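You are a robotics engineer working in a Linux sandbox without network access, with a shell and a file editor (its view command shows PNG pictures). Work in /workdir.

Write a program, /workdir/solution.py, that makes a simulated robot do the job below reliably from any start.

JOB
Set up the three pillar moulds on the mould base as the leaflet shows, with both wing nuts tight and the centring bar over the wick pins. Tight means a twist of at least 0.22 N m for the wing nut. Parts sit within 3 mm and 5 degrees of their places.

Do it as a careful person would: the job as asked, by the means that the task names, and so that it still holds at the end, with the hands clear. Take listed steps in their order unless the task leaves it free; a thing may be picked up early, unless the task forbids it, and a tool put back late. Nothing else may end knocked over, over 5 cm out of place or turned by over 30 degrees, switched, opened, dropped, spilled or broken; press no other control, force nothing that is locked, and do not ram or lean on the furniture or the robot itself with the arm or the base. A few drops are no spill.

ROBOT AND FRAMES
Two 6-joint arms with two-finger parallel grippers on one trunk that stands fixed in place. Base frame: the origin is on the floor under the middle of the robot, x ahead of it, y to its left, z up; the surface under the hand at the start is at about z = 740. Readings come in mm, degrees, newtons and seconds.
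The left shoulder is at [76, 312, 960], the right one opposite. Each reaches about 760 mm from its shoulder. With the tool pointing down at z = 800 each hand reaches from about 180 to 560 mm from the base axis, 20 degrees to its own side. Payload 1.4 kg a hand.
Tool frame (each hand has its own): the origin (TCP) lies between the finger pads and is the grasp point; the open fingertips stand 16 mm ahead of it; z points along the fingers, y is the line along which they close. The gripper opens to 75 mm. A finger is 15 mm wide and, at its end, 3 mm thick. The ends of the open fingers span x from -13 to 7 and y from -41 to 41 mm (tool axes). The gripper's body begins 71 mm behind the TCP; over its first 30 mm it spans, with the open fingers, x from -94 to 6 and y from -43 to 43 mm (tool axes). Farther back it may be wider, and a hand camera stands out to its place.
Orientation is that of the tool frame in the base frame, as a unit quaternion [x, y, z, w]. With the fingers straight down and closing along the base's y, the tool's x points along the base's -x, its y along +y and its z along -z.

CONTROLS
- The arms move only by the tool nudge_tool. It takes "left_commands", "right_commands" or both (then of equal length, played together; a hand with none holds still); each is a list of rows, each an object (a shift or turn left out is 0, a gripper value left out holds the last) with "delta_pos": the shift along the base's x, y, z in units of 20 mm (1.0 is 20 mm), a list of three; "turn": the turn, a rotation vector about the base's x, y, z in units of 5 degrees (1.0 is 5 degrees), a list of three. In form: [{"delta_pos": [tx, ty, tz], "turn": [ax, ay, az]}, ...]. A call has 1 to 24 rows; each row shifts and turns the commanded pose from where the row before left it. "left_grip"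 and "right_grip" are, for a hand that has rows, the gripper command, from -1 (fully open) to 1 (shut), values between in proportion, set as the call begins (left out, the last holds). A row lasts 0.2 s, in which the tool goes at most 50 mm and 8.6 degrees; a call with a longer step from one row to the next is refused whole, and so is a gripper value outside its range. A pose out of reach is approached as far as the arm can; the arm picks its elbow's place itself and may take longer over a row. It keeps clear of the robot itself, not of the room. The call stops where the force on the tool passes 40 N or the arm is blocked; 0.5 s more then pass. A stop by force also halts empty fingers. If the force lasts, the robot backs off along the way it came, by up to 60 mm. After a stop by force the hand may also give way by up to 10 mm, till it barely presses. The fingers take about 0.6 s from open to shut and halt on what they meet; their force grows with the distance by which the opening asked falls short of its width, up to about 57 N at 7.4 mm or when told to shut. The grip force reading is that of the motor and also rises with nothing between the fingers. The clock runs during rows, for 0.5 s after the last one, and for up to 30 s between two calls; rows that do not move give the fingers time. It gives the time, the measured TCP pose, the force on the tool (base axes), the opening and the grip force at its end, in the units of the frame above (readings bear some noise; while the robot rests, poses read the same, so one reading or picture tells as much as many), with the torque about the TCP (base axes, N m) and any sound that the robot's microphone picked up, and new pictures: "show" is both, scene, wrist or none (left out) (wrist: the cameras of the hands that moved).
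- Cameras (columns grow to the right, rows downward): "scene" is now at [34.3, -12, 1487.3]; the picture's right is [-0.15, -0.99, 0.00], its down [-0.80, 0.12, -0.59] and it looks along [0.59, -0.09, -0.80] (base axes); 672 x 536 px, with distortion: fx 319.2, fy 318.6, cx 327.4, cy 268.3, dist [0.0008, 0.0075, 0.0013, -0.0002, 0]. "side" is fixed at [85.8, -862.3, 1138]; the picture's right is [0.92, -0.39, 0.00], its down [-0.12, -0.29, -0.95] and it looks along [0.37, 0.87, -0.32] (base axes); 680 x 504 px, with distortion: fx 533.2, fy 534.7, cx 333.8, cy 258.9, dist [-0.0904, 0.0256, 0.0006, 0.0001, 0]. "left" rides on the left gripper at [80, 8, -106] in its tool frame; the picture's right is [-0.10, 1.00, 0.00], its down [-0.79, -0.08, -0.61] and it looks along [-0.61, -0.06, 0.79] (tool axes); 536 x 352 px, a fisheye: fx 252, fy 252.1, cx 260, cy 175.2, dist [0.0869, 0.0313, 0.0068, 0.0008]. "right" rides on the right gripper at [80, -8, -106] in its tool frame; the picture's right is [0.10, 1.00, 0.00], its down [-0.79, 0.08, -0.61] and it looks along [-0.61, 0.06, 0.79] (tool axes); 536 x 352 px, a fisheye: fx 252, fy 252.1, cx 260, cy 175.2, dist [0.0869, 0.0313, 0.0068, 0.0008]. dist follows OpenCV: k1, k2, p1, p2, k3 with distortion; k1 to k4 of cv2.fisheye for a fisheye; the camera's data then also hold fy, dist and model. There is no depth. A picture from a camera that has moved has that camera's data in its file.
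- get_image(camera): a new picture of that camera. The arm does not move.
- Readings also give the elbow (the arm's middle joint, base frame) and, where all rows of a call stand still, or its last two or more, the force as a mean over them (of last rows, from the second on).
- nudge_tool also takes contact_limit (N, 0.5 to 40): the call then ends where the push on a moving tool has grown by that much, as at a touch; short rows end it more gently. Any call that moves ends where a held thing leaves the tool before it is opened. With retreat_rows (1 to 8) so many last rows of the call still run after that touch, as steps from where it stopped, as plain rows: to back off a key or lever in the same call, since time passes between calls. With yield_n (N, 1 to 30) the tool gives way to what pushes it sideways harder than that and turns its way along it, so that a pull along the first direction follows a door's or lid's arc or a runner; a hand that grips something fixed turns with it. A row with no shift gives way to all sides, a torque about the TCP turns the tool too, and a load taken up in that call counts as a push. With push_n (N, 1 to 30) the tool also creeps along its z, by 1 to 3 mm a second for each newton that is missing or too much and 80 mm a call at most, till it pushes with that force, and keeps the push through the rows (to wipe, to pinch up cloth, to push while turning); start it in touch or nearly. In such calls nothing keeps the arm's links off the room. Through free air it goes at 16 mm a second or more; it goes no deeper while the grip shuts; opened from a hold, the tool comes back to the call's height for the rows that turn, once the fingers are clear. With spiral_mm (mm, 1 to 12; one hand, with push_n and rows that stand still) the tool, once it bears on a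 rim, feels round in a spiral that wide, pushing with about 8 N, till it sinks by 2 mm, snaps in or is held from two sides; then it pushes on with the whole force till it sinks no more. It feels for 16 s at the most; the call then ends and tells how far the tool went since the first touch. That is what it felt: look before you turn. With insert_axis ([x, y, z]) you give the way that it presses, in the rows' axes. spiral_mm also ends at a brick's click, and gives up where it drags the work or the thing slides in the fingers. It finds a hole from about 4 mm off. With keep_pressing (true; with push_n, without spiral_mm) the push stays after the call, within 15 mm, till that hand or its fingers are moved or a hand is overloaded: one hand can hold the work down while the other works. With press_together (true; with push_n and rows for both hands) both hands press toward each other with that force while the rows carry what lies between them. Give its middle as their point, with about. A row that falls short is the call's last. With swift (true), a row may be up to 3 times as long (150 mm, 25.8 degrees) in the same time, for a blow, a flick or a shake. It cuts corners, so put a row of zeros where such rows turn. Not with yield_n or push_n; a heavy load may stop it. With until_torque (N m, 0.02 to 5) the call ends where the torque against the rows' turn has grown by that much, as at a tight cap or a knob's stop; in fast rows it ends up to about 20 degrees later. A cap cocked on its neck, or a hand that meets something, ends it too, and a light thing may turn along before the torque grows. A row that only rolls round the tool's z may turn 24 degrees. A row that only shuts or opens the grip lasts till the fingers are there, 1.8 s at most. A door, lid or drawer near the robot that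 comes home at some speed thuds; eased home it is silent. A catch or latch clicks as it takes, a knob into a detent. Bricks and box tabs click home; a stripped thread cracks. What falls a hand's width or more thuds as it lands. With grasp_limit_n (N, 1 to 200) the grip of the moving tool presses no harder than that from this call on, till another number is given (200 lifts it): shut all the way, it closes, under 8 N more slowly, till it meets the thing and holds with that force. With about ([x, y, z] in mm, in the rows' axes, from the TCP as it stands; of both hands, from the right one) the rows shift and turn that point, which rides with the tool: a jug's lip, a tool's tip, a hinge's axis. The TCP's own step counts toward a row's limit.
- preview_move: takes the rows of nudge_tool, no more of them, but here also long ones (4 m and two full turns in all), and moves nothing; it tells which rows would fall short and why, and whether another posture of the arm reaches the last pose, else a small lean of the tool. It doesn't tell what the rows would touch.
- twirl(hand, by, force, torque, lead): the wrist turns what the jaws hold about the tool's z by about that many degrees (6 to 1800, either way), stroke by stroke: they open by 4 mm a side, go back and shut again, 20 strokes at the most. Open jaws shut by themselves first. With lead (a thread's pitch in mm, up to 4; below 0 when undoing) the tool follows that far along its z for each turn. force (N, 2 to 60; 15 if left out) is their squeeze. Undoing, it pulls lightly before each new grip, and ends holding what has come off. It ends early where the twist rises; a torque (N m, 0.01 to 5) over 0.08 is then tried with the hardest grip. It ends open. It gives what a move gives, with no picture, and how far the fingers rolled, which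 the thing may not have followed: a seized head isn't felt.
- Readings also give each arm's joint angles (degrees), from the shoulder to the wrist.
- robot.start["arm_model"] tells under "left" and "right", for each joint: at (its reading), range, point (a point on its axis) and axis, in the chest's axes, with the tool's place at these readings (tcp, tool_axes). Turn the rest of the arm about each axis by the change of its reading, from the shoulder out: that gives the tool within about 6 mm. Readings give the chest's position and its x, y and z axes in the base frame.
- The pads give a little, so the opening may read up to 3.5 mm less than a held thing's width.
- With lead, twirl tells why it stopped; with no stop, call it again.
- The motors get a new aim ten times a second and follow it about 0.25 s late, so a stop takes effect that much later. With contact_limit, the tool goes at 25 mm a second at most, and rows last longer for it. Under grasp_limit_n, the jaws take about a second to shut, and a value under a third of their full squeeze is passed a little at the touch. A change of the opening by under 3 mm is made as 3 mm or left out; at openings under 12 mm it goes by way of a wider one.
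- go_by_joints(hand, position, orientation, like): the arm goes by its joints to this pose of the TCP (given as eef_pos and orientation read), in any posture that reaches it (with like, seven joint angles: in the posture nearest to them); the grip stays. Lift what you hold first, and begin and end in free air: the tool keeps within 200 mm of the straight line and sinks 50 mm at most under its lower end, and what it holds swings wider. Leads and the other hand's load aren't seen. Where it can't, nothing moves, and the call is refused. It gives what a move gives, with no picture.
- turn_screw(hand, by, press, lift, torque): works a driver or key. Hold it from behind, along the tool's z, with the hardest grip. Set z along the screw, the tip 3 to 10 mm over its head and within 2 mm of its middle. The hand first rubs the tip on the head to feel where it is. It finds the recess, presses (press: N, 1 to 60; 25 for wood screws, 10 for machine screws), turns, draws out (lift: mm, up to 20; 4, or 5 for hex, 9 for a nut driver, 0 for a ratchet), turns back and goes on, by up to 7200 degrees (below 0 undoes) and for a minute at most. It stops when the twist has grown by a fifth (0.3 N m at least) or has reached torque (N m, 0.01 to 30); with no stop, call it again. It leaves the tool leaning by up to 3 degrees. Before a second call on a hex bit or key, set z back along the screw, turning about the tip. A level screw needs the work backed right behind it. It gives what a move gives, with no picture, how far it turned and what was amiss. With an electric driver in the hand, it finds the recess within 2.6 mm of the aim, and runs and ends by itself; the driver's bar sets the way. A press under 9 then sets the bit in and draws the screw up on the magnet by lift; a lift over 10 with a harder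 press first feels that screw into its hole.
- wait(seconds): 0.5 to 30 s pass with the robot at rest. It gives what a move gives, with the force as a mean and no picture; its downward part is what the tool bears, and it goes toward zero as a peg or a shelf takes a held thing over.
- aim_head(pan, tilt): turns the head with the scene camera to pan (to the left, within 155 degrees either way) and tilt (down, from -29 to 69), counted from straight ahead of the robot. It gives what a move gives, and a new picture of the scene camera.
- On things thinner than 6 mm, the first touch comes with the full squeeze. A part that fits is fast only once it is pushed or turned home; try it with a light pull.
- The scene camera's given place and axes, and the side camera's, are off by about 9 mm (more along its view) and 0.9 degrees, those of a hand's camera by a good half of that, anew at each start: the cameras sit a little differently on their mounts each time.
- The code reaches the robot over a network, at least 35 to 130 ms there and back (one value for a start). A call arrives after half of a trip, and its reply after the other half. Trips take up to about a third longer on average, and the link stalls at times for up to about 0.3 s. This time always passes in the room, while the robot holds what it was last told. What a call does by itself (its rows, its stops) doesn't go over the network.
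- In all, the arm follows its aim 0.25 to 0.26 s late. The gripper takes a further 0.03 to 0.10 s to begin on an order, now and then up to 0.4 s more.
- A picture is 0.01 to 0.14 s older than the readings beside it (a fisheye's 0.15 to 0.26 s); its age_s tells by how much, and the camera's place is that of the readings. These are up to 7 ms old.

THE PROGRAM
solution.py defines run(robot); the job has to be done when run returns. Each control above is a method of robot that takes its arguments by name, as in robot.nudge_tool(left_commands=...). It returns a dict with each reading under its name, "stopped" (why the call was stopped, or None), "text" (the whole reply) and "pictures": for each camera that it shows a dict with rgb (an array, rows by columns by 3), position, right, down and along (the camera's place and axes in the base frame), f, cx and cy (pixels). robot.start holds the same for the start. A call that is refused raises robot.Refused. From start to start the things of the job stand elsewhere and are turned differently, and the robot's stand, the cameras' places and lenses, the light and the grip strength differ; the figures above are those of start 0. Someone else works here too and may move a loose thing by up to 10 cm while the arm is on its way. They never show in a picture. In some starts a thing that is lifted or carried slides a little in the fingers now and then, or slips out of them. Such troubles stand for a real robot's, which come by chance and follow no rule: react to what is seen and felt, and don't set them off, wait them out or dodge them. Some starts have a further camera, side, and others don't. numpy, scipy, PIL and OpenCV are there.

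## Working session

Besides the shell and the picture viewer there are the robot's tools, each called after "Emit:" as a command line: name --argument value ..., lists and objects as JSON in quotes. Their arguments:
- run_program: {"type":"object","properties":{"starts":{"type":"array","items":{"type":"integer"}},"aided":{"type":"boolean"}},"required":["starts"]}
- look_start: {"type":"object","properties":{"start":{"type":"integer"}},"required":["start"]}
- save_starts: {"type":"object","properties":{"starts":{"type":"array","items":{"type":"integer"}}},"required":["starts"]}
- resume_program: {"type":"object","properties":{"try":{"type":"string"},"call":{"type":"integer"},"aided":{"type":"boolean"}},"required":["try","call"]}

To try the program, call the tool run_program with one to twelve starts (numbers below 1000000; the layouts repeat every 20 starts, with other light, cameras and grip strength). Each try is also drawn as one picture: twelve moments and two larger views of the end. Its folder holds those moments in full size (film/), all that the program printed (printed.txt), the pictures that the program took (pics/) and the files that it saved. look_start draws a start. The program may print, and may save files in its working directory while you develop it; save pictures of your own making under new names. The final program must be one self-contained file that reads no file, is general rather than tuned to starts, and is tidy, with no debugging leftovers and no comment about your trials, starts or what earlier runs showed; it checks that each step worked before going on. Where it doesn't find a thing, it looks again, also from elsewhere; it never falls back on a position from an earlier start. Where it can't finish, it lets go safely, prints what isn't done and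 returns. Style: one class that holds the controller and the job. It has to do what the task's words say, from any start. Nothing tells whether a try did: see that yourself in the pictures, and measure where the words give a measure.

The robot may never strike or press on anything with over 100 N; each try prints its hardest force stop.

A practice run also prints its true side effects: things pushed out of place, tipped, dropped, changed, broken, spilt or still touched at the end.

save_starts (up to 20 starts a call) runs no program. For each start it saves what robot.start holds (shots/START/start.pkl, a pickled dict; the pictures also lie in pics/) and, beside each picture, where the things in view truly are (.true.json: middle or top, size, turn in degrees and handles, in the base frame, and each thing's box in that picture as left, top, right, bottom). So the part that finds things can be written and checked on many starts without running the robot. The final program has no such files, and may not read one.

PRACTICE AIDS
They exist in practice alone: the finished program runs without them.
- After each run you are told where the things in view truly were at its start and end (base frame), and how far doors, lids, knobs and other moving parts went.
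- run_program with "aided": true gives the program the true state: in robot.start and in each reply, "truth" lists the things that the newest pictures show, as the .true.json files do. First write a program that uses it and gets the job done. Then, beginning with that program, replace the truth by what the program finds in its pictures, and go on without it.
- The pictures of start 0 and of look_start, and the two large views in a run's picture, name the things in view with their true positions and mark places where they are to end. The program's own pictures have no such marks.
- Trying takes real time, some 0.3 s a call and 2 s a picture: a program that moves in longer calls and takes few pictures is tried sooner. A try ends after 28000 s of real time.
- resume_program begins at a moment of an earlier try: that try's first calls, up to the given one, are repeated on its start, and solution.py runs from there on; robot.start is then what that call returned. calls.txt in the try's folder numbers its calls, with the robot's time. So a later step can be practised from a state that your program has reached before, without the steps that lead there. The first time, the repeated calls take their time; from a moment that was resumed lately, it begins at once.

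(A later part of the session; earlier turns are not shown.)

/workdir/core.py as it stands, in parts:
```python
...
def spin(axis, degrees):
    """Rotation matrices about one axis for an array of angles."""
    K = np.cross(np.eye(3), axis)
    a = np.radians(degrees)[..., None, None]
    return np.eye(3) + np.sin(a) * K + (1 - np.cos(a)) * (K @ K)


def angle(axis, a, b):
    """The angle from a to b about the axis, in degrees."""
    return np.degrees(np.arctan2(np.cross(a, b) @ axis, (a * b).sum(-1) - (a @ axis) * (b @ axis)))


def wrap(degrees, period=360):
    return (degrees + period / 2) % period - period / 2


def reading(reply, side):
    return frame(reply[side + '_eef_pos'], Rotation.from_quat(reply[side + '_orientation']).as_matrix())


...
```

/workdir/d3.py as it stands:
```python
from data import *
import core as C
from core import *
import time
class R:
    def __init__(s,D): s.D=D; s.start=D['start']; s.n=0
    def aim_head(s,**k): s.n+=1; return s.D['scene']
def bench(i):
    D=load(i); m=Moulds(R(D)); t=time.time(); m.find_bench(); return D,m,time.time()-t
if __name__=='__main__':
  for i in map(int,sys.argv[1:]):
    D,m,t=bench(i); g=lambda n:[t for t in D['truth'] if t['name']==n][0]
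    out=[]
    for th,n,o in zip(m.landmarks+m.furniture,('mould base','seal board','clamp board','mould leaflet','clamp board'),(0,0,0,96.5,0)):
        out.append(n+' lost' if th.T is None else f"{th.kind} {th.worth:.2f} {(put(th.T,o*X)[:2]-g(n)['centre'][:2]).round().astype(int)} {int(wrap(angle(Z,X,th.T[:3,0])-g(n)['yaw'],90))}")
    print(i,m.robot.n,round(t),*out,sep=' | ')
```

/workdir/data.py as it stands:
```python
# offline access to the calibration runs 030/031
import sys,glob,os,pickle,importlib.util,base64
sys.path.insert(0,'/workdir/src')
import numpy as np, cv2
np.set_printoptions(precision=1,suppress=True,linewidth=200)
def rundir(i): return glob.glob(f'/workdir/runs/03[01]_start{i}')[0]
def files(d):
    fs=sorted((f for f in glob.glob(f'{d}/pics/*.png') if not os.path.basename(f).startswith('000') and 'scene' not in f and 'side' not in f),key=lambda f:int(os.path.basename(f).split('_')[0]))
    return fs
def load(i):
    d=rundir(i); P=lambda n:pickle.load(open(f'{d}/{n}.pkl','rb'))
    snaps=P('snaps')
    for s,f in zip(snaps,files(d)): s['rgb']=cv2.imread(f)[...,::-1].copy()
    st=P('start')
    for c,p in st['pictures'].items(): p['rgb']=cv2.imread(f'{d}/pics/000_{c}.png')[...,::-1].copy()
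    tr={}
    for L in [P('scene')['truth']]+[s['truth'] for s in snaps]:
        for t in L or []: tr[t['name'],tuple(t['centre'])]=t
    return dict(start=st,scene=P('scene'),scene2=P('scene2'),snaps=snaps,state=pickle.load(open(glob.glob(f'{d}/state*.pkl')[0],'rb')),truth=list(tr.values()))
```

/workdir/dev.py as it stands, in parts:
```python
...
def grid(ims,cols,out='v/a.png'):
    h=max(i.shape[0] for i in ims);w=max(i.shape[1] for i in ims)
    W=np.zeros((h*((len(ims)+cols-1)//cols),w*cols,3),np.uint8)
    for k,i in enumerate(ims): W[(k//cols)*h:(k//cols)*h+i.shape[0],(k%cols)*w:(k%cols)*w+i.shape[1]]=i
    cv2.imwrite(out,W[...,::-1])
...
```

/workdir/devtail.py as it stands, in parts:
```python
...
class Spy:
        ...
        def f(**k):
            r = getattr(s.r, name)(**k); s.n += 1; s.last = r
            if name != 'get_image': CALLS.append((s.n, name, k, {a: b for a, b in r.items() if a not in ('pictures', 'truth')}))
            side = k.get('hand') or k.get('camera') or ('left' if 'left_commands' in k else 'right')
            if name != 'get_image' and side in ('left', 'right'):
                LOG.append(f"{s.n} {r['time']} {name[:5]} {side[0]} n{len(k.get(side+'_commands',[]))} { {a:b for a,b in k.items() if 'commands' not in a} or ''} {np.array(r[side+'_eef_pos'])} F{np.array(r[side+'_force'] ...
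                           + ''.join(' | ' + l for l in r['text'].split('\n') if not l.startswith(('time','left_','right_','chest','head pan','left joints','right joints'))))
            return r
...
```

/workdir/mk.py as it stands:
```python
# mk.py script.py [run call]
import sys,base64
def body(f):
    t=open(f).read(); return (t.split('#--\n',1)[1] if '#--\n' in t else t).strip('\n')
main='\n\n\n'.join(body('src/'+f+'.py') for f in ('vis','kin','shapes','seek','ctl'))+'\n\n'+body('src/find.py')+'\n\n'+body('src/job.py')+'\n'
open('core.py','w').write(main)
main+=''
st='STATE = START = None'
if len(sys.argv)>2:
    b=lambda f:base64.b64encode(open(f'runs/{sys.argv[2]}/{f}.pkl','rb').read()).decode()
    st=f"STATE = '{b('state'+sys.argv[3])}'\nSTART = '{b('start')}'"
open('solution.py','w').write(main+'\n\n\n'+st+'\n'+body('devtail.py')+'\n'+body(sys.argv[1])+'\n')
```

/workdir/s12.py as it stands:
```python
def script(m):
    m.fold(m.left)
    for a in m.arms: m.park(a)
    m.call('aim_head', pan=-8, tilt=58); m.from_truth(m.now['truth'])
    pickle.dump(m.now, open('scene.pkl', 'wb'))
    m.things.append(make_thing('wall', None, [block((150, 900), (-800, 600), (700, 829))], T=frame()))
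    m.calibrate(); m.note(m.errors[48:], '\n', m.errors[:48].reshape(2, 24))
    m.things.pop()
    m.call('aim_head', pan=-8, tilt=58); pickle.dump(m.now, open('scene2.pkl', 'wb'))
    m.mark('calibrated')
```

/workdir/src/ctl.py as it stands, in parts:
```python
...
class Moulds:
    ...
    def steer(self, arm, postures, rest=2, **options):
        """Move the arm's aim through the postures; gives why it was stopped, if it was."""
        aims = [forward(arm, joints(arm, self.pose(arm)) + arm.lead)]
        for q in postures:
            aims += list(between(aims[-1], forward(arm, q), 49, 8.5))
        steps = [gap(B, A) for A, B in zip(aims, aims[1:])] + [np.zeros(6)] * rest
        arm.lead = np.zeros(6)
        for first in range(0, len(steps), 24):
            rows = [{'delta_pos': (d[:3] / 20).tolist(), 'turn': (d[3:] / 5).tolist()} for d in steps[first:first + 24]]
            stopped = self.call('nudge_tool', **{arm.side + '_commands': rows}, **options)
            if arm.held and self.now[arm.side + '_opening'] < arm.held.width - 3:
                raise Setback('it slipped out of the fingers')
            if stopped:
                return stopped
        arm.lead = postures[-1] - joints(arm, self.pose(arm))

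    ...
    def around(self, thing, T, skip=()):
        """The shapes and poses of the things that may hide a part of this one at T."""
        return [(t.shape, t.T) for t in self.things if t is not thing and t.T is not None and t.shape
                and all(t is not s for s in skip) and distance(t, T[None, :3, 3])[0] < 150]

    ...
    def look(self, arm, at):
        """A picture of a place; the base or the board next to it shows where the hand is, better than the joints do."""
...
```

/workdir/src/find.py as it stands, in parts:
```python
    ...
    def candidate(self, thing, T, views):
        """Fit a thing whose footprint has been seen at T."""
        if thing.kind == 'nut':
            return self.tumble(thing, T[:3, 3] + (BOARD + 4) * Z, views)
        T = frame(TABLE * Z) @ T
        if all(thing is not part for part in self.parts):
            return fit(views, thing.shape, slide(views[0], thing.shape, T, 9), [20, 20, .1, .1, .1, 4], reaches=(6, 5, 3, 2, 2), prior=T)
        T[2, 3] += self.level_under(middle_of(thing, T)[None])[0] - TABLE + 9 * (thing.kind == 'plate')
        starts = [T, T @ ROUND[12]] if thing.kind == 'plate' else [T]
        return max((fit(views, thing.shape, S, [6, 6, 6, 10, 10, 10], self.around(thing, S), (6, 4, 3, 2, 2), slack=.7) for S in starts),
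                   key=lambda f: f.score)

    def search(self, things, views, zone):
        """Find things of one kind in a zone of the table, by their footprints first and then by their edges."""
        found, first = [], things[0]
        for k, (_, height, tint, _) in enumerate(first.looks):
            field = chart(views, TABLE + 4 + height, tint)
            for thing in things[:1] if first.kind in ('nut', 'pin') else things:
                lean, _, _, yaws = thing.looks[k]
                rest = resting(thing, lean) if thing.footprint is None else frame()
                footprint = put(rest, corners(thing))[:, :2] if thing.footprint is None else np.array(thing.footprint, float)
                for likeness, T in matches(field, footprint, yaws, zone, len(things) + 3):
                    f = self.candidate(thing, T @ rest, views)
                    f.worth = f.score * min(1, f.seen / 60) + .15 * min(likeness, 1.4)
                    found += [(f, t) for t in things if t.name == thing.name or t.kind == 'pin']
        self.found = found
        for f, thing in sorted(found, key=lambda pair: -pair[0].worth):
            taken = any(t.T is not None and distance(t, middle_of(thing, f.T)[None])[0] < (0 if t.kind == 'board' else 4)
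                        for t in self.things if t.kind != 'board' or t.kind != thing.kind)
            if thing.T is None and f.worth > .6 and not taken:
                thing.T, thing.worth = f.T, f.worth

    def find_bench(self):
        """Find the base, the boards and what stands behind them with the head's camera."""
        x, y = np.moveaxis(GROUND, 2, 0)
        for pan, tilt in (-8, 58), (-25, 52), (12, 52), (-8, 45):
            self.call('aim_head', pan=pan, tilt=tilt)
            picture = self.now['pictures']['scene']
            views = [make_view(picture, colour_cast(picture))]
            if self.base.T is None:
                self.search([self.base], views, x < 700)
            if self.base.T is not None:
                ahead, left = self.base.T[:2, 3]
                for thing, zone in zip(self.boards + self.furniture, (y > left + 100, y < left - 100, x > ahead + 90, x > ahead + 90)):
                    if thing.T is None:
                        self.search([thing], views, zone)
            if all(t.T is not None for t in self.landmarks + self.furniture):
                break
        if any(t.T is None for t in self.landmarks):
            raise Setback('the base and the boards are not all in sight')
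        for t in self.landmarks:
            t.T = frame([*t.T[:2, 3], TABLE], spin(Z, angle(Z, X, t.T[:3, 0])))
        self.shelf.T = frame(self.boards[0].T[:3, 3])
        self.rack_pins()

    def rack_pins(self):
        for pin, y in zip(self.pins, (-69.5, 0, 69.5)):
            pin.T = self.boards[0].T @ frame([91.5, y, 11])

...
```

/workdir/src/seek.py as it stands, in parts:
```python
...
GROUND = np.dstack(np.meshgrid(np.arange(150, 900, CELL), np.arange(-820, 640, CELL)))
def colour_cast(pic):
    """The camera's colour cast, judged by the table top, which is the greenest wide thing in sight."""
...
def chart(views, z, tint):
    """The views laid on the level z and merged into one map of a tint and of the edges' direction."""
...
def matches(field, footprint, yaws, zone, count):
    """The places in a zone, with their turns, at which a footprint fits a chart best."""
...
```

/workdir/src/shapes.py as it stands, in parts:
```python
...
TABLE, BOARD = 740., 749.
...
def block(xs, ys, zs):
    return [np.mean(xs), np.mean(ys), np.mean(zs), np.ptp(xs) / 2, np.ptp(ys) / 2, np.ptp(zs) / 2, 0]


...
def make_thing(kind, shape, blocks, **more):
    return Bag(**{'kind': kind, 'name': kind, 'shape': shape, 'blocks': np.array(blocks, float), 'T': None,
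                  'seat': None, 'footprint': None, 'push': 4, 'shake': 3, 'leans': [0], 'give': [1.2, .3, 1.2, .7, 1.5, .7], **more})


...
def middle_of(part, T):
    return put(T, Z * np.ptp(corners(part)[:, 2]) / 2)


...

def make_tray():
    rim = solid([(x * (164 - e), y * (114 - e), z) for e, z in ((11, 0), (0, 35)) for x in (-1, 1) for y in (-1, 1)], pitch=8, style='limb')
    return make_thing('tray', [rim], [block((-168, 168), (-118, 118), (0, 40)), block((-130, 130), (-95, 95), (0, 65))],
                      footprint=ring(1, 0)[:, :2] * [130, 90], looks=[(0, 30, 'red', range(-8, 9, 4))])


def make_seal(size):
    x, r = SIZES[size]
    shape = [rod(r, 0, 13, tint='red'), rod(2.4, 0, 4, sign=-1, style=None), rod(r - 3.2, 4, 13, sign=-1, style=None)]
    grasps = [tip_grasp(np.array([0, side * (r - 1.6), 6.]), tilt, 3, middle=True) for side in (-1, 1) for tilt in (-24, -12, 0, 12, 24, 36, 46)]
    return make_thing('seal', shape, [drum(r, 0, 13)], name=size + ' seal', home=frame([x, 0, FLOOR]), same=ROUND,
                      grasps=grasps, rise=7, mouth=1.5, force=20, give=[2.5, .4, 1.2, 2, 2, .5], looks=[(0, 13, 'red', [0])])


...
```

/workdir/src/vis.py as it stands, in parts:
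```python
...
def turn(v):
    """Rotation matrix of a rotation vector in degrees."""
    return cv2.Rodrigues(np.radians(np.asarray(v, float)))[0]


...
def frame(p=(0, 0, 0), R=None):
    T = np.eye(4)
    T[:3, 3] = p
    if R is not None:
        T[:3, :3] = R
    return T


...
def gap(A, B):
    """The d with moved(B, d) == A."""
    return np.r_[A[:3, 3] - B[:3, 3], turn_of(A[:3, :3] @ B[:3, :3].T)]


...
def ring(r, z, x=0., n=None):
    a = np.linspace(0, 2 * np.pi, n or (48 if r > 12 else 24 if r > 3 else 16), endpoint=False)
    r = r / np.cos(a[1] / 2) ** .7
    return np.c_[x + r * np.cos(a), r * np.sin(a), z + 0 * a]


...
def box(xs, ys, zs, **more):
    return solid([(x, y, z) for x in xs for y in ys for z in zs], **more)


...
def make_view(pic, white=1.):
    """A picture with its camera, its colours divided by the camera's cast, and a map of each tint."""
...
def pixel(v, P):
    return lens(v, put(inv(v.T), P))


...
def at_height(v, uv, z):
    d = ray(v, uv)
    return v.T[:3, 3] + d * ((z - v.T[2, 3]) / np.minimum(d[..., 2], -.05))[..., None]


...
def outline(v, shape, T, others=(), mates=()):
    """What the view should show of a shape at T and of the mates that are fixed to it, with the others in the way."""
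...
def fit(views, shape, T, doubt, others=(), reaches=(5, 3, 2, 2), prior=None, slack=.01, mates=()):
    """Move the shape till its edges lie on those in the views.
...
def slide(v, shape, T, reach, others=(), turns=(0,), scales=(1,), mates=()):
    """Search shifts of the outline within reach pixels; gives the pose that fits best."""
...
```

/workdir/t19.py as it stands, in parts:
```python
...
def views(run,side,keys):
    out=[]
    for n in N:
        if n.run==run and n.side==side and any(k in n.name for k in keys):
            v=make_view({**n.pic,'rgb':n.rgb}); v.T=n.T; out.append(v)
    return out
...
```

```bash
cd /workdir && python - <<'EOF'
from d3 import *
from dev import grid,draw
import dev
ims=[]
for i in (0,1,6,9,10,11):
    D=load(i); m=Moulds(R(D)); p=D['scene']['pictures']['scene']; v=make_view(p,colour_cast(p)); x,y=np.moveaxis(GROUND,2,0)
    g=lambda n:[t for t in D['truth'] if t['name']==n][0]
    for th in m.furniture:
        lean,h,tint,yaws=th.looks[0]
        M=matches(chart([v],744+h,tint),np.array(th.footprint,float),yaws,x>g('mould base')['centre'][0]+90,4)
        F=[fit([v],th.shape,slide(v,th.shape,frame(Z*740)@T,9),[20,20,10,1,1,4],reaches=(6,5,3,2,2),prior=frame(Z*740)@T) for s,T in M]
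        print(i,th.kind,[(round(float(s),2),round(f.score,2),gap(f.T,frame(Z*740)@T).round().astype(int).tolist()) for (s,T),f in zip(M,F)][:3])
    uv=pixel(v,F[0].T[:3,3]); im=cv2.resize(v.rgb[int(uv[1])-60:int(uv[1])+60,int(uv[0])-70:int(uv[0])+70],None,fx=3.6,fy=3.6,interpolation=cv2.INTER_CUBIC)
    for u in ((outline(v,th.shape,F[0].T).uv-[int(uv[0])-70-.4,int(uv[1])-60-.4])*3.6).astype(int): cv2.circle(im,tuple(u.tolist()),1,(0,0,255),-1)
    ims.append(im)
grid(ims,3)
EOF
```

```text
0 leaflet [(0.76, np.float64(0.95), [-16, -9, 19, 0, 1, 0]), (0.68, np.float64(0.95), [-18, 25, 19, 0, 1, 0]), (0.55, np.float64(0.65), [-12, -2, -1, 1, 0, 2])]
0 tray [(0.94, np.float64(0.39), [-6, 8, -8, 0, 1, -2]), (0.57, np.float64(0.4), [28, 3, -10, 2, 0, -3]), (0.54, np.float64(0.4), [4, 8, -12, -1, 0, 3])]
1 leaflet [(0.77, np.float64(0.95), [0, 5, -2, 0, 1, -1]), (0.59, np.float64(0.52), [0, -3, 0, 0, -1, -1]), (0.57, np.float64(0.95), [-22, 3, -2, 0, 1, -1])]
1 tray [(0.89, np.float64(0.32), [-5, 3, -12, 0, 1, -1]), (0.51, np.float64(0.56), [4, 22, -6, 1, -1, -2]), (0.49, np.float64(0.28), [18, -36, 2, 1, 0, 0])]
6 leaflet [(0.66, np.float64(0.94), [-24, 5, 24, 0, 0, -1]), (0.53, np.float64(0.71), [11, 6, -13, 2, 0, 2]), (0.5, np.float64(0.72), [9, 13, -13, 1, 0, 0])]
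6 tray [(0.78, np.float64(0.41), [7, 2, -13, 1, 1, 0]), (0.5, np.float64(0.45), [29, 14, -5, 1, 0, -5]), (0.5, np.float64(0.59), [-4, 11, -15, 1, 1, 7])]
9 leaflet [(0.69, np.float64(0.95), [-18, 5, 20, 0, 0, 1]), (0.55, np.float64(0.53), [-12, -19, 20, 0, 0, 1]), (0.5, np.float64(0.5), [-16, -1, 19, -1, -1, 0])]
9 tray [(0.72, np.float64(0.35), [-3, 7, -8, 0, 1, -2]), (0.38, np.float64(0.56), [35, 6, -13, 1, -1, -7]), (0.38, np.float64(0.42), [15, 0, -16, 1, 0, 4])]
10 leaflet [(0.65, np.float64(0.59), [11, 5, 12, -1, 0, -2]), (0.56, np.float64(0.6), [5, -30, 18, 0, 0, -1]), (0.48, np.float64(0.68), [-2, 5, 0, 1, 0, 2])]
10 tray [(0.55, np.float64(0.47), [7, -8, -8, 0, 0, -5]), (0.51, np.float64(0.65), [17, -16, 2, 1, -1, 9]), (0.47, np.float64(0.5), [38, 7, -12, 0, 0, -5])]
11 leaflet [(0.77, np.float64(0.94), [-15, -1, 19, 1, 1, 2]), (0.6, np.float64(0.55), [-18, -15, 21, 0, 0, 1]), (0.55, np.float64(0.52), [-19, 3, 22, 0, 0, 1])]
11 tray [(0.93, np.float64(0.4), [4, 4, -13, 0, 2, -3]), (0.52, np.float64(0.65), [31, -1, -29, 1, 0, 0]), (0.41, np.float64(0.53), [-22, 6, -20, 2, 1, -1])]
```

View /workdir/v/a.png

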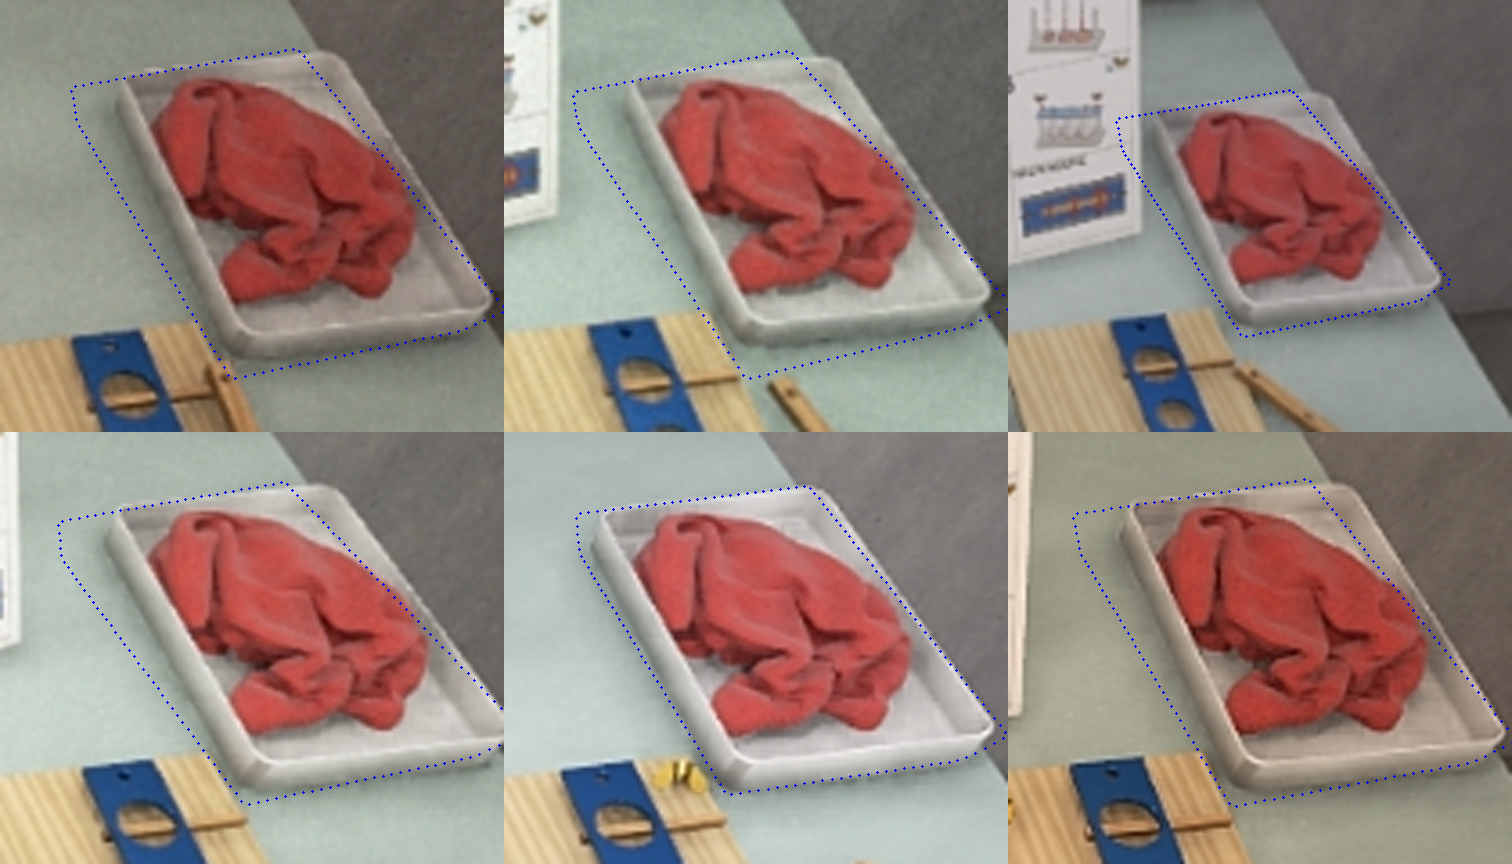

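```bash
cd /workdir && python - <<'EOF'
from d3 import *
from dev import tune
def tray(a=155,b=106,h=50): return [box((-a,a),(-b,b),(0,h),pitch=8)]
H=[]
for i in range(0,20,2):
    D=load(i); p=D['scene']['pictures']['scene']; v=make_view(p,colour_cast(p)); x,y=np.moveaxis(GROUND,2,0); th=make_tray()
    g=lambda n:[t for t in D['truth'] if t['name']==n][0]
    M=matches(chart([v],774,'red'),np.array(th.footprint,float),[0],x>g('mould base')['centre'][0]+90,2)
    F=[fit([v],tray(),slide(v,tray(),frame(Z*740)@T,15,turns=(-3,0,3)),[20,20,10,1,1,4],reaches=(6,5,3,2,2),prior=frame(Z*740)@T) for s,T in M]
    print(i,[(round(float(s),2),round(f.score,2),gap(f.T,frame(Z*740)@T).round().astype(int).tolist()) for (s,T),f in zip(M,F)],F[0].T[:2,3]-g('clamp board')['centre'][:2])
    H.append([[v],F[0].T])
import dev,vis
print([np.mean([fit(h[0],tray(a,b,hh),h[1],[20,20,10,1,1,4]).score for h in H]).round(2).item() for a,b,hh in [(155,106,50),(160,106,50),(150,106,50),(155,110,50),(155,102,50),(155,106,44),(155,106,56)]])
EOF
```

```text
0 [(0.87, np.float64(0.6), [3, -13, -17, 2, 0, 1]), (0.51, np.float64(0.61), [14, 14, -18, 2, 0, 1])] [ 251.2 -234.4]
2 [(0.83, np.float64(0.55), [9, -19, -23, 2, -1, 0]), (0.46, np.float64(0.54), [37, 5, -22, 2, -1, 0])] [ 253. -234.]
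4 [(0.8, np.float64(0.57), [-3, -12, -12, 1, -1, 0]), (0.52, np.float64(0.57), [31, 10, -12, 1, -1, 0])] [ 246.8 -228.9]
6 [(0.74, np.float64(0.53), [1, -9, -11, 2, -1, 1]), (0.49, np.float64(0.53), [29, 7, -13, 2, -1, 1])] [ 278.9 -229.7]
8 [(0.78, np.float64(0.66), [3, -20, -20, 0, -1, 0]), (0.55, np.float64(0.66), [35, 7, -20, 0, -1, 0])] [ 245.2 -257.3]
10 [(0.53, np.float64(0.63), [11, -15, -16, 0, -1, 1]), (0.46, np.float64(0.63), [-11, -20, -18, 0, -1, 1])] [ 289.4 -241.7]
12 [(0.81, np.float64(0.52), [7, -17, -22, 0, 2, -1]), (0.43, np.float64(0.6), [32, 3, -29, 2, 1, 1])] [ 212.9 -212.4]
14 [(0.87, np.float64(0.6), [12, -23, -28, 2, 0, 0]), (0.5, np.float64(0.49), [-14, -60, -20, 0, 1, -1])] [ 245.9 -233.9]
16 [(0.92, np.float64(0.46), [18, -26, -30, 0, 1, 0]), (0.52, np.float64(0.56), [29, 4, -29, 3, 0, 0])] [ 250.3 -215.1]
18 [(0.95, np.float64(0.53), [0, -26, -27, 4, -1, 1]), (0.47, np.float64(0.53), [-40, -34, -40, 0, 0, 0])] [ 223.7 -223.2]
[0.59, 0.56, 0.6, 0.58, 0.6, 0.6, 0.6]
```

```bash
cd /workdir && python - <<'EOF'
def edit(f,*pairs):
    s=open(f).read()
    for a,b in pairs:
        assert a in s,a
        s=s.replace(a,b,1)
    open(f,'w').write(s)
import inspect
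open('ed.py','w').write('''def edit(f,*pairs):
    s=open(f).read()
    for a,b in pairs:
        assert s.count(a)==1,(s.count(a),a)
        s=s.replace(a,b,1)
    open(f,'w').write(s)
def cut(f,a,b,new):
    s=open(f).read(); i=s.index(a); j=len(s) if b is None else s.index(b,i); open(f,'w').write(s[:i]+new+s[j:])
''')
from ed import *
cut('src/shapes.py','def make_tray','def make_seal','''def make_tray():
    return make_thing('tray', [box((-152, 152), (-104, 104), (0, 48), pitch=8)], [block((-160, 160), (-112, 112), (0, 58))],
                      footprint=ring(1, 0)[:, :2] * [130, 90], looks=[(0, 30, 'red', [0])], sure=.45)


''')
edit('src/shapes.py',("'footprint': None,","'footprint': None, 'sure': .6,"))
edit('src/find.py',("            return fit(views, thing.shape, slide(views[0], thing.shape, T, 9), [20, 20, .1, .1, .1, 4], reaches=(6, 5, 3, 2, 2), prior=T)\n",
"""            f = fit(views, thing.shape, slide(views[0], thing.shape, T, 12), [20, 20, 10, 1, 1, 4], reaches=(6, 5, 3, 2, 2), prior=T)
            f.T = frame(at_height(views[0], pixel(views[0], f.T[:3, 3]), TABLE), spin(Z, angle(Z, X, f.T[:3, 0])))
            return f
"""),("f.worth > .6 and","f.worth > thing.sure and"),
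("""        for t in self.landmarks:
            t.T = frame([*t.T[:2, 3], TABLE], spin(Z, angle(Z, X, t.T[:3, 0])))
""",""))
EOF
python mk.py s12.py; cat > d4.py <<'EOF'
from d3 import *
def setup(i):
    D=load(i); m=Moulds(R(D)); st=D['state']
    for t,(T,_,_) in zip(m.landmarks,st['things']): t.T=T
    for a,d in zip(m.arms,st['arms']): vars(a).update({k:v for k,v in d.items() if k in('mount','offset','sag','foot','stand')})
    m.rack_pins(); return D,m
def view(m,D,s,at):
    arm=m.left if s['side']=='left' else m.right
    m.robot.get_image=lambda camera:{'pictures':{camera:{**D['start']['pictures'][camera],'rgb':s['rgb']}}}
    arm.q,arm.play=s['q'],s['play']; m.now={**m.now,arm.side+'_eef_pos':s['read'][:3,3],arm.side+'_orientation':Rotation.from_matrix(s['read'][:3,:3]).as_quat(),arm.side+'_opening':75}
    return m.look(arm,at)
def report(m,D):
    out=[]; g=lambda n:[t for t in D['truth'] if t['name']==n]
    off=np.mean([t.T[:2,3]-g(n)[0]['centre'][:2] for t,n in zip(m.landmarks,('mould base','seal board','clamp board'))],0)
    for p in m.parts:
        if p.kind=='pin': continue
        L=[t for t in D['truth'] if t['name'].replace('mould ','')==p.name]
        if p.T is None: out.append(f'**{p.name} LOST** {L[0]["centre"]} t{L[0]["tilt"]}'); continue
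        c=middle_of(p,p.T)-[*off,0]; t=min(L,key=lambda t:np.linalg.norm(c-t['centre'])); e=np.linalg.norm(c-t['centre']); tilt=np.degrees(np.arccos(p.T[2,2]))
        if p.kind=='tube': tilt=min(tilt,180-tilt)
        dy=abs(wrap(angle(Z,X,p.T[:3,0])-t['yaw'],360 if p.kind=='plate' else 180)) if p.kind in('plate','bar') else 0
        bad=e>7 or abs(tilt-t['tilt'])>(12 if p.kind!='nut' else 40) or dy>5
        out.append(f"{'**' if bad else ''}{p.name.split()[-1][:2]} {p.worth:.2f} e{e:.0f}"+(f" t{tilt:.0f}/{t['tilt']} y{dy:.0f}**" if bad else ''))
    return ' '.join(out)
if __name__=='__main__':
  for i in map(int,sys.argv[1:]):
    D,m=setup(i); t0=time.time(); rest=[]
    m.find_bench.__func__
    for side,board,kinds in (('left',m.boards[0],('seal','tube')),('right',m.boards[1],('plate','nut','bar'))):
        V=[view(m,D,s,board.T[:3,3]) for s in D['snaps'] if s['side']==side][-5:] if 0 else [view(m,D,s,board.T[:3,3]) for s in [s for s in D['snaps'] if s['side']==side][-5:]]
        zone=np.linalg.norm(GROUND-board.T[:2,3],axis=2)<330
        for kind in kinds:
            ps=[p for p in m.parts if p.kind==kind]; m.search(ps,V,zone)
            ok=[p for p in ps if p.T is not None]
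            rest.append(f"{kind[:2]} {max([f.worth for f,t in m.found if all(np.linalg.norm(middle_of(t,f.T)-middle_of(p,p.T))>25 for p in ok)],default=0):.2f}")
    print(i,round(time.time()-t0),report(m,D),'| false',*rest,flush=True)
EOF
export OMP_NUM_THREADS=1; (python d4.py 0 1 2 3 4 5 6 7 8 9 > tmp/a.txt 2>&1 &  python d4.py 10 11 12 13 14 15 16 17 18 19 > tmp/b.txt 2>&1; wait); cat tmp/a.txt tmp/b.txt
```

```text
0 17 se 1.03 e2 se 1.09 e1 se 1.03 e4 tu 0.86 e3 tu 0.93 e4 **tu 0.60 e316 t37/90 y0** pl 1.07 e2 **wing nut LOST** [423.0, -222.0, 748.0] t92 **wing nut LOST** [423.0, -222.0, 748.0] t92 ba 0.90 e2 | false se 0.36 tu 0.59 pl 0.79 nu 0.52 ba 0.69
1 17 se 1.02 e1 **se 1.00 e1 t13/0 y0** se 0.94 e3 tu 0.82 e1 tu 0.82 e1 tu 0.88 e1 pl 1.08 e2 **wing nut LOST** [311.0, -320.0, 755.0] t116 **wing nut LOST** [311.0, -320.0, 755.0] t116 ba 1.09 e2 | false se 0.29 tu 0.57 pl 0.83 nu 0.21 ba 0.65
2 18 se 1.03 e3 **se 1.00 e3 t12/0 y0** se 0.88 e7 tu 0.84 e3 tu 0.84 e4 tu 0.80 e2 pl 0.99 e3 **wing nut LOST** [405.0, -272.0, 749.0] t80 **wing nut LOST** [405.0, -272.0, 749.0] t80 ba 0.90 e3 | false se 0.24 tu 0.66 pl 0.74 nu 0.47 ba 0.61
3 17 se 1.04 e2 se 0.93 e1 se 1.03 e1 tu 0.90 e1 tu 0.94 e3 tu 0.91 e1 pl 1.06 e3 **wing nut LOST** [396.0, -319.0, 746.0] t116 **wing nut LOST** [396.0, -319.0, 746.0] t116 ba 1.02 e3 | false se 0.34 tu 0.58 pl 0.84 nu 0.21 ba 0.63
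4 16 se 1.06 e4 se 1.08 e2 se 1.03 e3 tu 0.85 e2 tu 0.89 e2 tu 0.84 e2 **pl 1.06 e4 t5/0 y180** **wing nut LOST** [402.0, -328.0, 755.0] t116 **wing nut LOST** [402.0, -328.0, 755.0] t116 **ba 0.74 e7 t8/13 y1** | false se 0.34 tu 0.56 pl 0.73 nu 0.57 ba 0.65
5 18 se 1.07 e2 se 1.02 e3 se 0.94 e2 tu 0.88 e1 tu 0.89 e2 **tu 0.61 e65 t53/53 y0** **pl 1.08 e3 t4/0 y180** nu 0.90 e2 **wing nut LOST** [393.0, -303.0, 755.0] t116 ba 1.04 e3 | false se 0.36 tu 0.57 pl 0.80 nu 0.21 ba 0.72
6 17 se 1.08 e2 **se 1.01 e2 t14/0 y0** se 0.97 e3 tu 0.80 e2 tu 0.82 e3 tu 0.84 e2 pl 1.00 e3 **wing nut LOST** [377.0, -303.0, 755.0] t116 **wing nut LOST** [377.0, -303.0, 755.0] t116 ba 0.99 e3 | false se 0.29 tu 0.54 pl 0.81 nu 0.39 ba 0.64
7 17 se 1.09 e4 se 0.96 e5 se 0.96 e5 tu 0.83 e1 tu 0.80 e2 tu 0.87 e1 **pl 1.08 e2 t5/0 y180** **wing nut LOST** [287.0, -341.0, 755.0] t116 **wing nut LOST** [287.0, -341.0, 755.0] t116 ba 0.96 e3 | false se 0.29 tu 0.64 pl 0.79 nu 0.47 ba 0.69
8 17 se 1.05 e3 se 1.06 e1 se 1.00 e3 tu 0.88 e3 tu 0.93 e1 tu 0.90 e3 **pl 1.09 e2 t5/0 y180** **wing nut LOST** [396.0, -360.0, 755.0] t116 **wing nut LOST** [396.0, -360.0, 755.0] t116 ba 1.06 e2 | false se 0.36 tu 0.64 pl 0.82 nu 0.21 ba 0.67
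9 17 se 1.03 e5 se 1.05 e2 se 1.03 e2 tu 0.85 e3 tu 0.84 e4 tu 0.74 e5 **pl 1.11 e2 t5/0 y180** **wing nut LOST** [319.0, -454.0, 748.0] t135 **wing nut LOST** [319.0, -454.0, 748.0] t135 ba 0.86 e3 | false se 0.34 tu 0.53 pl 0.82 nu 0.21 ba 0.69
10 17 se 0.95 e3 se 0.97 e4 se 1.06 e6 **large tube LOST** [698.0, 77.0, 765.0] t90 **medium tube LOST** [466.0, 272.0, 761.0] t90 tu 0.73 e2 **pl 1.06 e1 t3/0 y180** **wing nut LOST** [493.0, -350.0, 755.0] t116 **wing nut LOST** [493.0, -350.0, 755.0] t116 ba 1.06 e2 | false se 0.28 tu 0.61 pl 0.77 nu 0.21 ba 0.66
11 18 se 1.02 e1 se 1.00 e1 se 0.99 e3 tu 0.81 e1 tu 0.83 e1 tu 0.93 e2 **pl 1.04 e1 t2/0 y180** **wing nut LOST** [404.0, -253.0, 755.0] t116 **wing nut LOST** [404.0, -253.0, 755.0] t116 ba 0.99 e1 | false se 0.23 tu 0.59 pl 0.80 nu 0.45 ba 0.69
12 18 se 1.02 e3 se 1.00 e2 se 1.06 e3 tu 0.81 e2 tu 0.81 e4 tu 0.83 e2 pl 1.11 e4 **wing nut LOST** [372.0, -347.0, 755.0] t116 **wing nut LOST** [372.0, -347.0, 755.0] t116 ba 1.07 e5 | false se 0.32 tu 0.56 pl 0.83 nu 0.51 ba 0.64
13 16 se 1.01 e2 **se 0.92 e2 t12/0 y0** se 1.03 e4 tu 0.87 e1 tu 0.84 e3 tu 0.79 e2 pl 1.08 e2 nu 0.72 e2 **wing nut LOST** [259.0, -278.0, 755.0] t116 ba 0.99 e3 | false se 0.28 tu 0.61 pl 0.81 nu 0.21 ba 0.72
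14 17 se 1.02 e3 se 0.97 e1 **se 1.00 e2 t13/0 y0** tu 0.85 e2 tu 0.94 e3 tu 0.90 e2 pl 1.09 e2 nu 0.92 e1 **wing nut LOST** [493.0, -313.0, 755.0] t116 ba 1.02 e2 | false se 0.32 tu 0.60 pl 0.80 nu 0.21 ba 0.68
15 17 se 1.01 e2 se 0.93 e2 se 0.94 e7 tu 0.84 e1 tu 0.83 e1 tu 0.70 e6 pl 1.02 e3 nu 0.82 e1 **wing nut LOST** [383.0, -347.0, 755.0] t116 ba 0.86 e3 | false se 0.31 tu 0.60 pl 0.75 nu 0.21 ba 0.67
16 18 se 1.09 e2 se 0.97 e1 **se 0.95 e3 t7/25 y0** tu 0.72 e5 tu 0.85 e2 tu 0.72 e5 **pl 1.06 e2 t6/0 y180** **wing nut LOST** [491.0, -243.0, 755.0] t116 **wing nut LOST** [491.0, -243.0, 755.0] t116 ba 1.05 e2 | false se 0.21 tu 0.57 pl 0.80 nu 0.45 ba 0.68
17 17 se 1.03 e2 se 0.91 e2 **se 0.91 e2 t15/0 y0** tu 0.81 e2 tu 0.84 e2 tu 0.85 e2 **pl 1.11 e2 t1/0 y180** **wing nut LOST** [407.0, -190.0, 755.0] t95 **wing nut LOST** [407.0, -190.0, 755.0] t95 ba 1.09 e2 | false se 0.29 tu 0.67 pl 0.85 nu 0.42 ba 0.70
18 17 se 1.03 e4 se 1.06 e3 **se 1.00 e2 t13/0 y0** tu 0.88 e2 **medium tube LOST** [419.0, 428.0, 761.0] t90 tu 0.88 e2 pl 1.11 e1 **wing nut LOST** [522.0, -253.0, 755.0] t116 **wing nut LOST** [522.0, -253.0, 755.0] t116 ba 0.97 e1 | false se 0.34 tu 0.66 pl 0.82 nu 0.50 ba 0.73
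19 17 se 1.01 e2 **se 0.97 e2 t13/0 y0** **se 0.96 e3 t14/0 y0** tu 0.82 e1 tu 0.84 e2 tu 0.77 e2 **pl 1.03 e3 t4/0 y180** **wing nut LOST** [335.0, -142.0, 755.0] t116 **wing nut LOST** [335.0, -142.0, 755.0] t116 ba 1.01 e2 | false se 0.18 tu 0.53 pl 0.55 nu 0.44 ba 0.68
```

```bash
cd /workdir && cat > d5.py <<'EOF'
from d4 import *
from dev import grid
def ov(v,items,size=300):
    O=[outline(v,s,T) for s,T in items]; uv=np.concatenate([o.uv for o in O]) if sum(len(o.uv) for o in O) else pixel(v,items[0][1][None,:3,3])
    c=(uv.min(0)+uv.max(0))/2; h=max(np.ptp(uv,axis=0))/2+14; s=size/2/h
    im=cv2.warpAffine(v.rgb,np.array([[s,0,(h-c[0])*s],[0,s,(h-c[1])*s]]),(size,size),flags=cv2.INTER_CUBIC)
    for o,col in zip(O,[(0,255,0),(255,255,0),(255,0,255)]):
        for u in ((o.uv-c+h)*s).round().astype(int): im[u[1]:u[1]+2,u[0]:u[0]+2]=col
    return im[::-1,::-1].copy()
def views(m,D,side,board): return [view(m,D,s,board.T[:3,3]) for s in [s for s in D['snaps'] if s['side']==side][-5:]]
if __name__=='__main__':
    ims=[]
    D,m=setup(10); V=views(m,D,'right',m.boards[1]); m.search([m.plate],V,np.linalg.norm(GROUND-m.boards[1].T[:2,3],axis=2)<330)
    print([(round(f.score,2),round(angle(Z,X,f.T[:3,0]))) for f,t in m.found]); ims+=[ov(v,[(m.plate.shape,m.plate.T)]) for v in V]
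    for i,k in ((10,1),(10,0),(18,1),(5,2)):
        D,m=setup(i); V=views(m,D,'left',m.boards[0]); m.search(m.tubes,V,np.linalg.norm(GROUND-m.boards[0].T[:2,3],axis=2)<330)
        p=m.tubes[k]; t=[t for t in D['truth'] if t['name'].replace('mould ','')==p.name][0]; off=m.boards[0].T[:2,3]-[t for t in D['truth'] if t['name']=='seal board'][0]['centre'][:2]
        T=frame(t['centre']+np.r_[off,0],turn(Z*t['yaw'])@turn(Y*t['tilt']))@frame(-40*Z); f=fit(V,p.shape,T,[6,6,6,10,10,10],m.around(p,T),(6,4,3,2,2),slack=.7)
        print(i,[v.anchored for v in V],round(f.score,2),f.seen,gap(f.T,T),[(q.name[0],round(g.worth,2),round(np.linalg.norm(middle_of(q,g.T)-middle_of(p,T)))) for g,q in m.found if np.linalg.norm(middle_of(q,g.T)-middle_of(p,T))<40])
        ims+=[ov(v,[(p.shape,f.T)]) for v in V]
    grid(ims,5)
EOF
python d5.py
```

```text
[(np.float64(0.85), 180), (np.float64(0.56), 180), (np.float64(0.41), 0), (np.float64(0.39), 180)]
10 [np.True_, np.True_, np.True_, np.True_, np.True_] 0.06 918.6959830036062 [-0.4 -4.6 -0.1 -0.2  2.2 -3.5] [('l', np.float64(0.43), 20), ('m', np.float64(0.45), 12), ('s', np.float64(0.61), 8), ('l', np.float64(0.33), 26), ('l', np.float64(0.29), 27), ('m', np.float64(0.37), 20), ('m', np.float64(0.34), 21), ('s', np.float64(0.46), 14)]
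10 [np.True_, np.True_, np.True_, np.True_, np.True_] 0.18 823.1080759681499 [  1.7  -9.5   3.6 -12.8   1.9  -3.2] [('l', np.float64(0.44), 11), ('m', np.float64(0.45), 15), ('s', np.float64(0.42), 16), ('l', np.float64(0.29), 16), ('m', np.float64(0.3), 22), ('s', np.float64(0.34), 17)]
18 [np.True_, np.True_, np.True_, np.True_, np.True_] 0.12 857.2849938721937 [ 0.4 -2.2 -4.9 -0.4  1.  -0.8] [('m', np.float64(0.4), 11), ('s', np.float64(0.57), 7), ('l', np.float64(0.4), 22), ('m', np.float64(0.47), 23), ('s', np.float64(0.4), 19)]
5 [np.True_, np.True_, np.True_, np.True_, np.True_] 0.22 617.4922788830704 [-2.6 -3.6  3.3 -2.4 -1.7 -3.1] [('s', np.float64(0.53), 20), ('s', np.float64(0.57), 4)]
```

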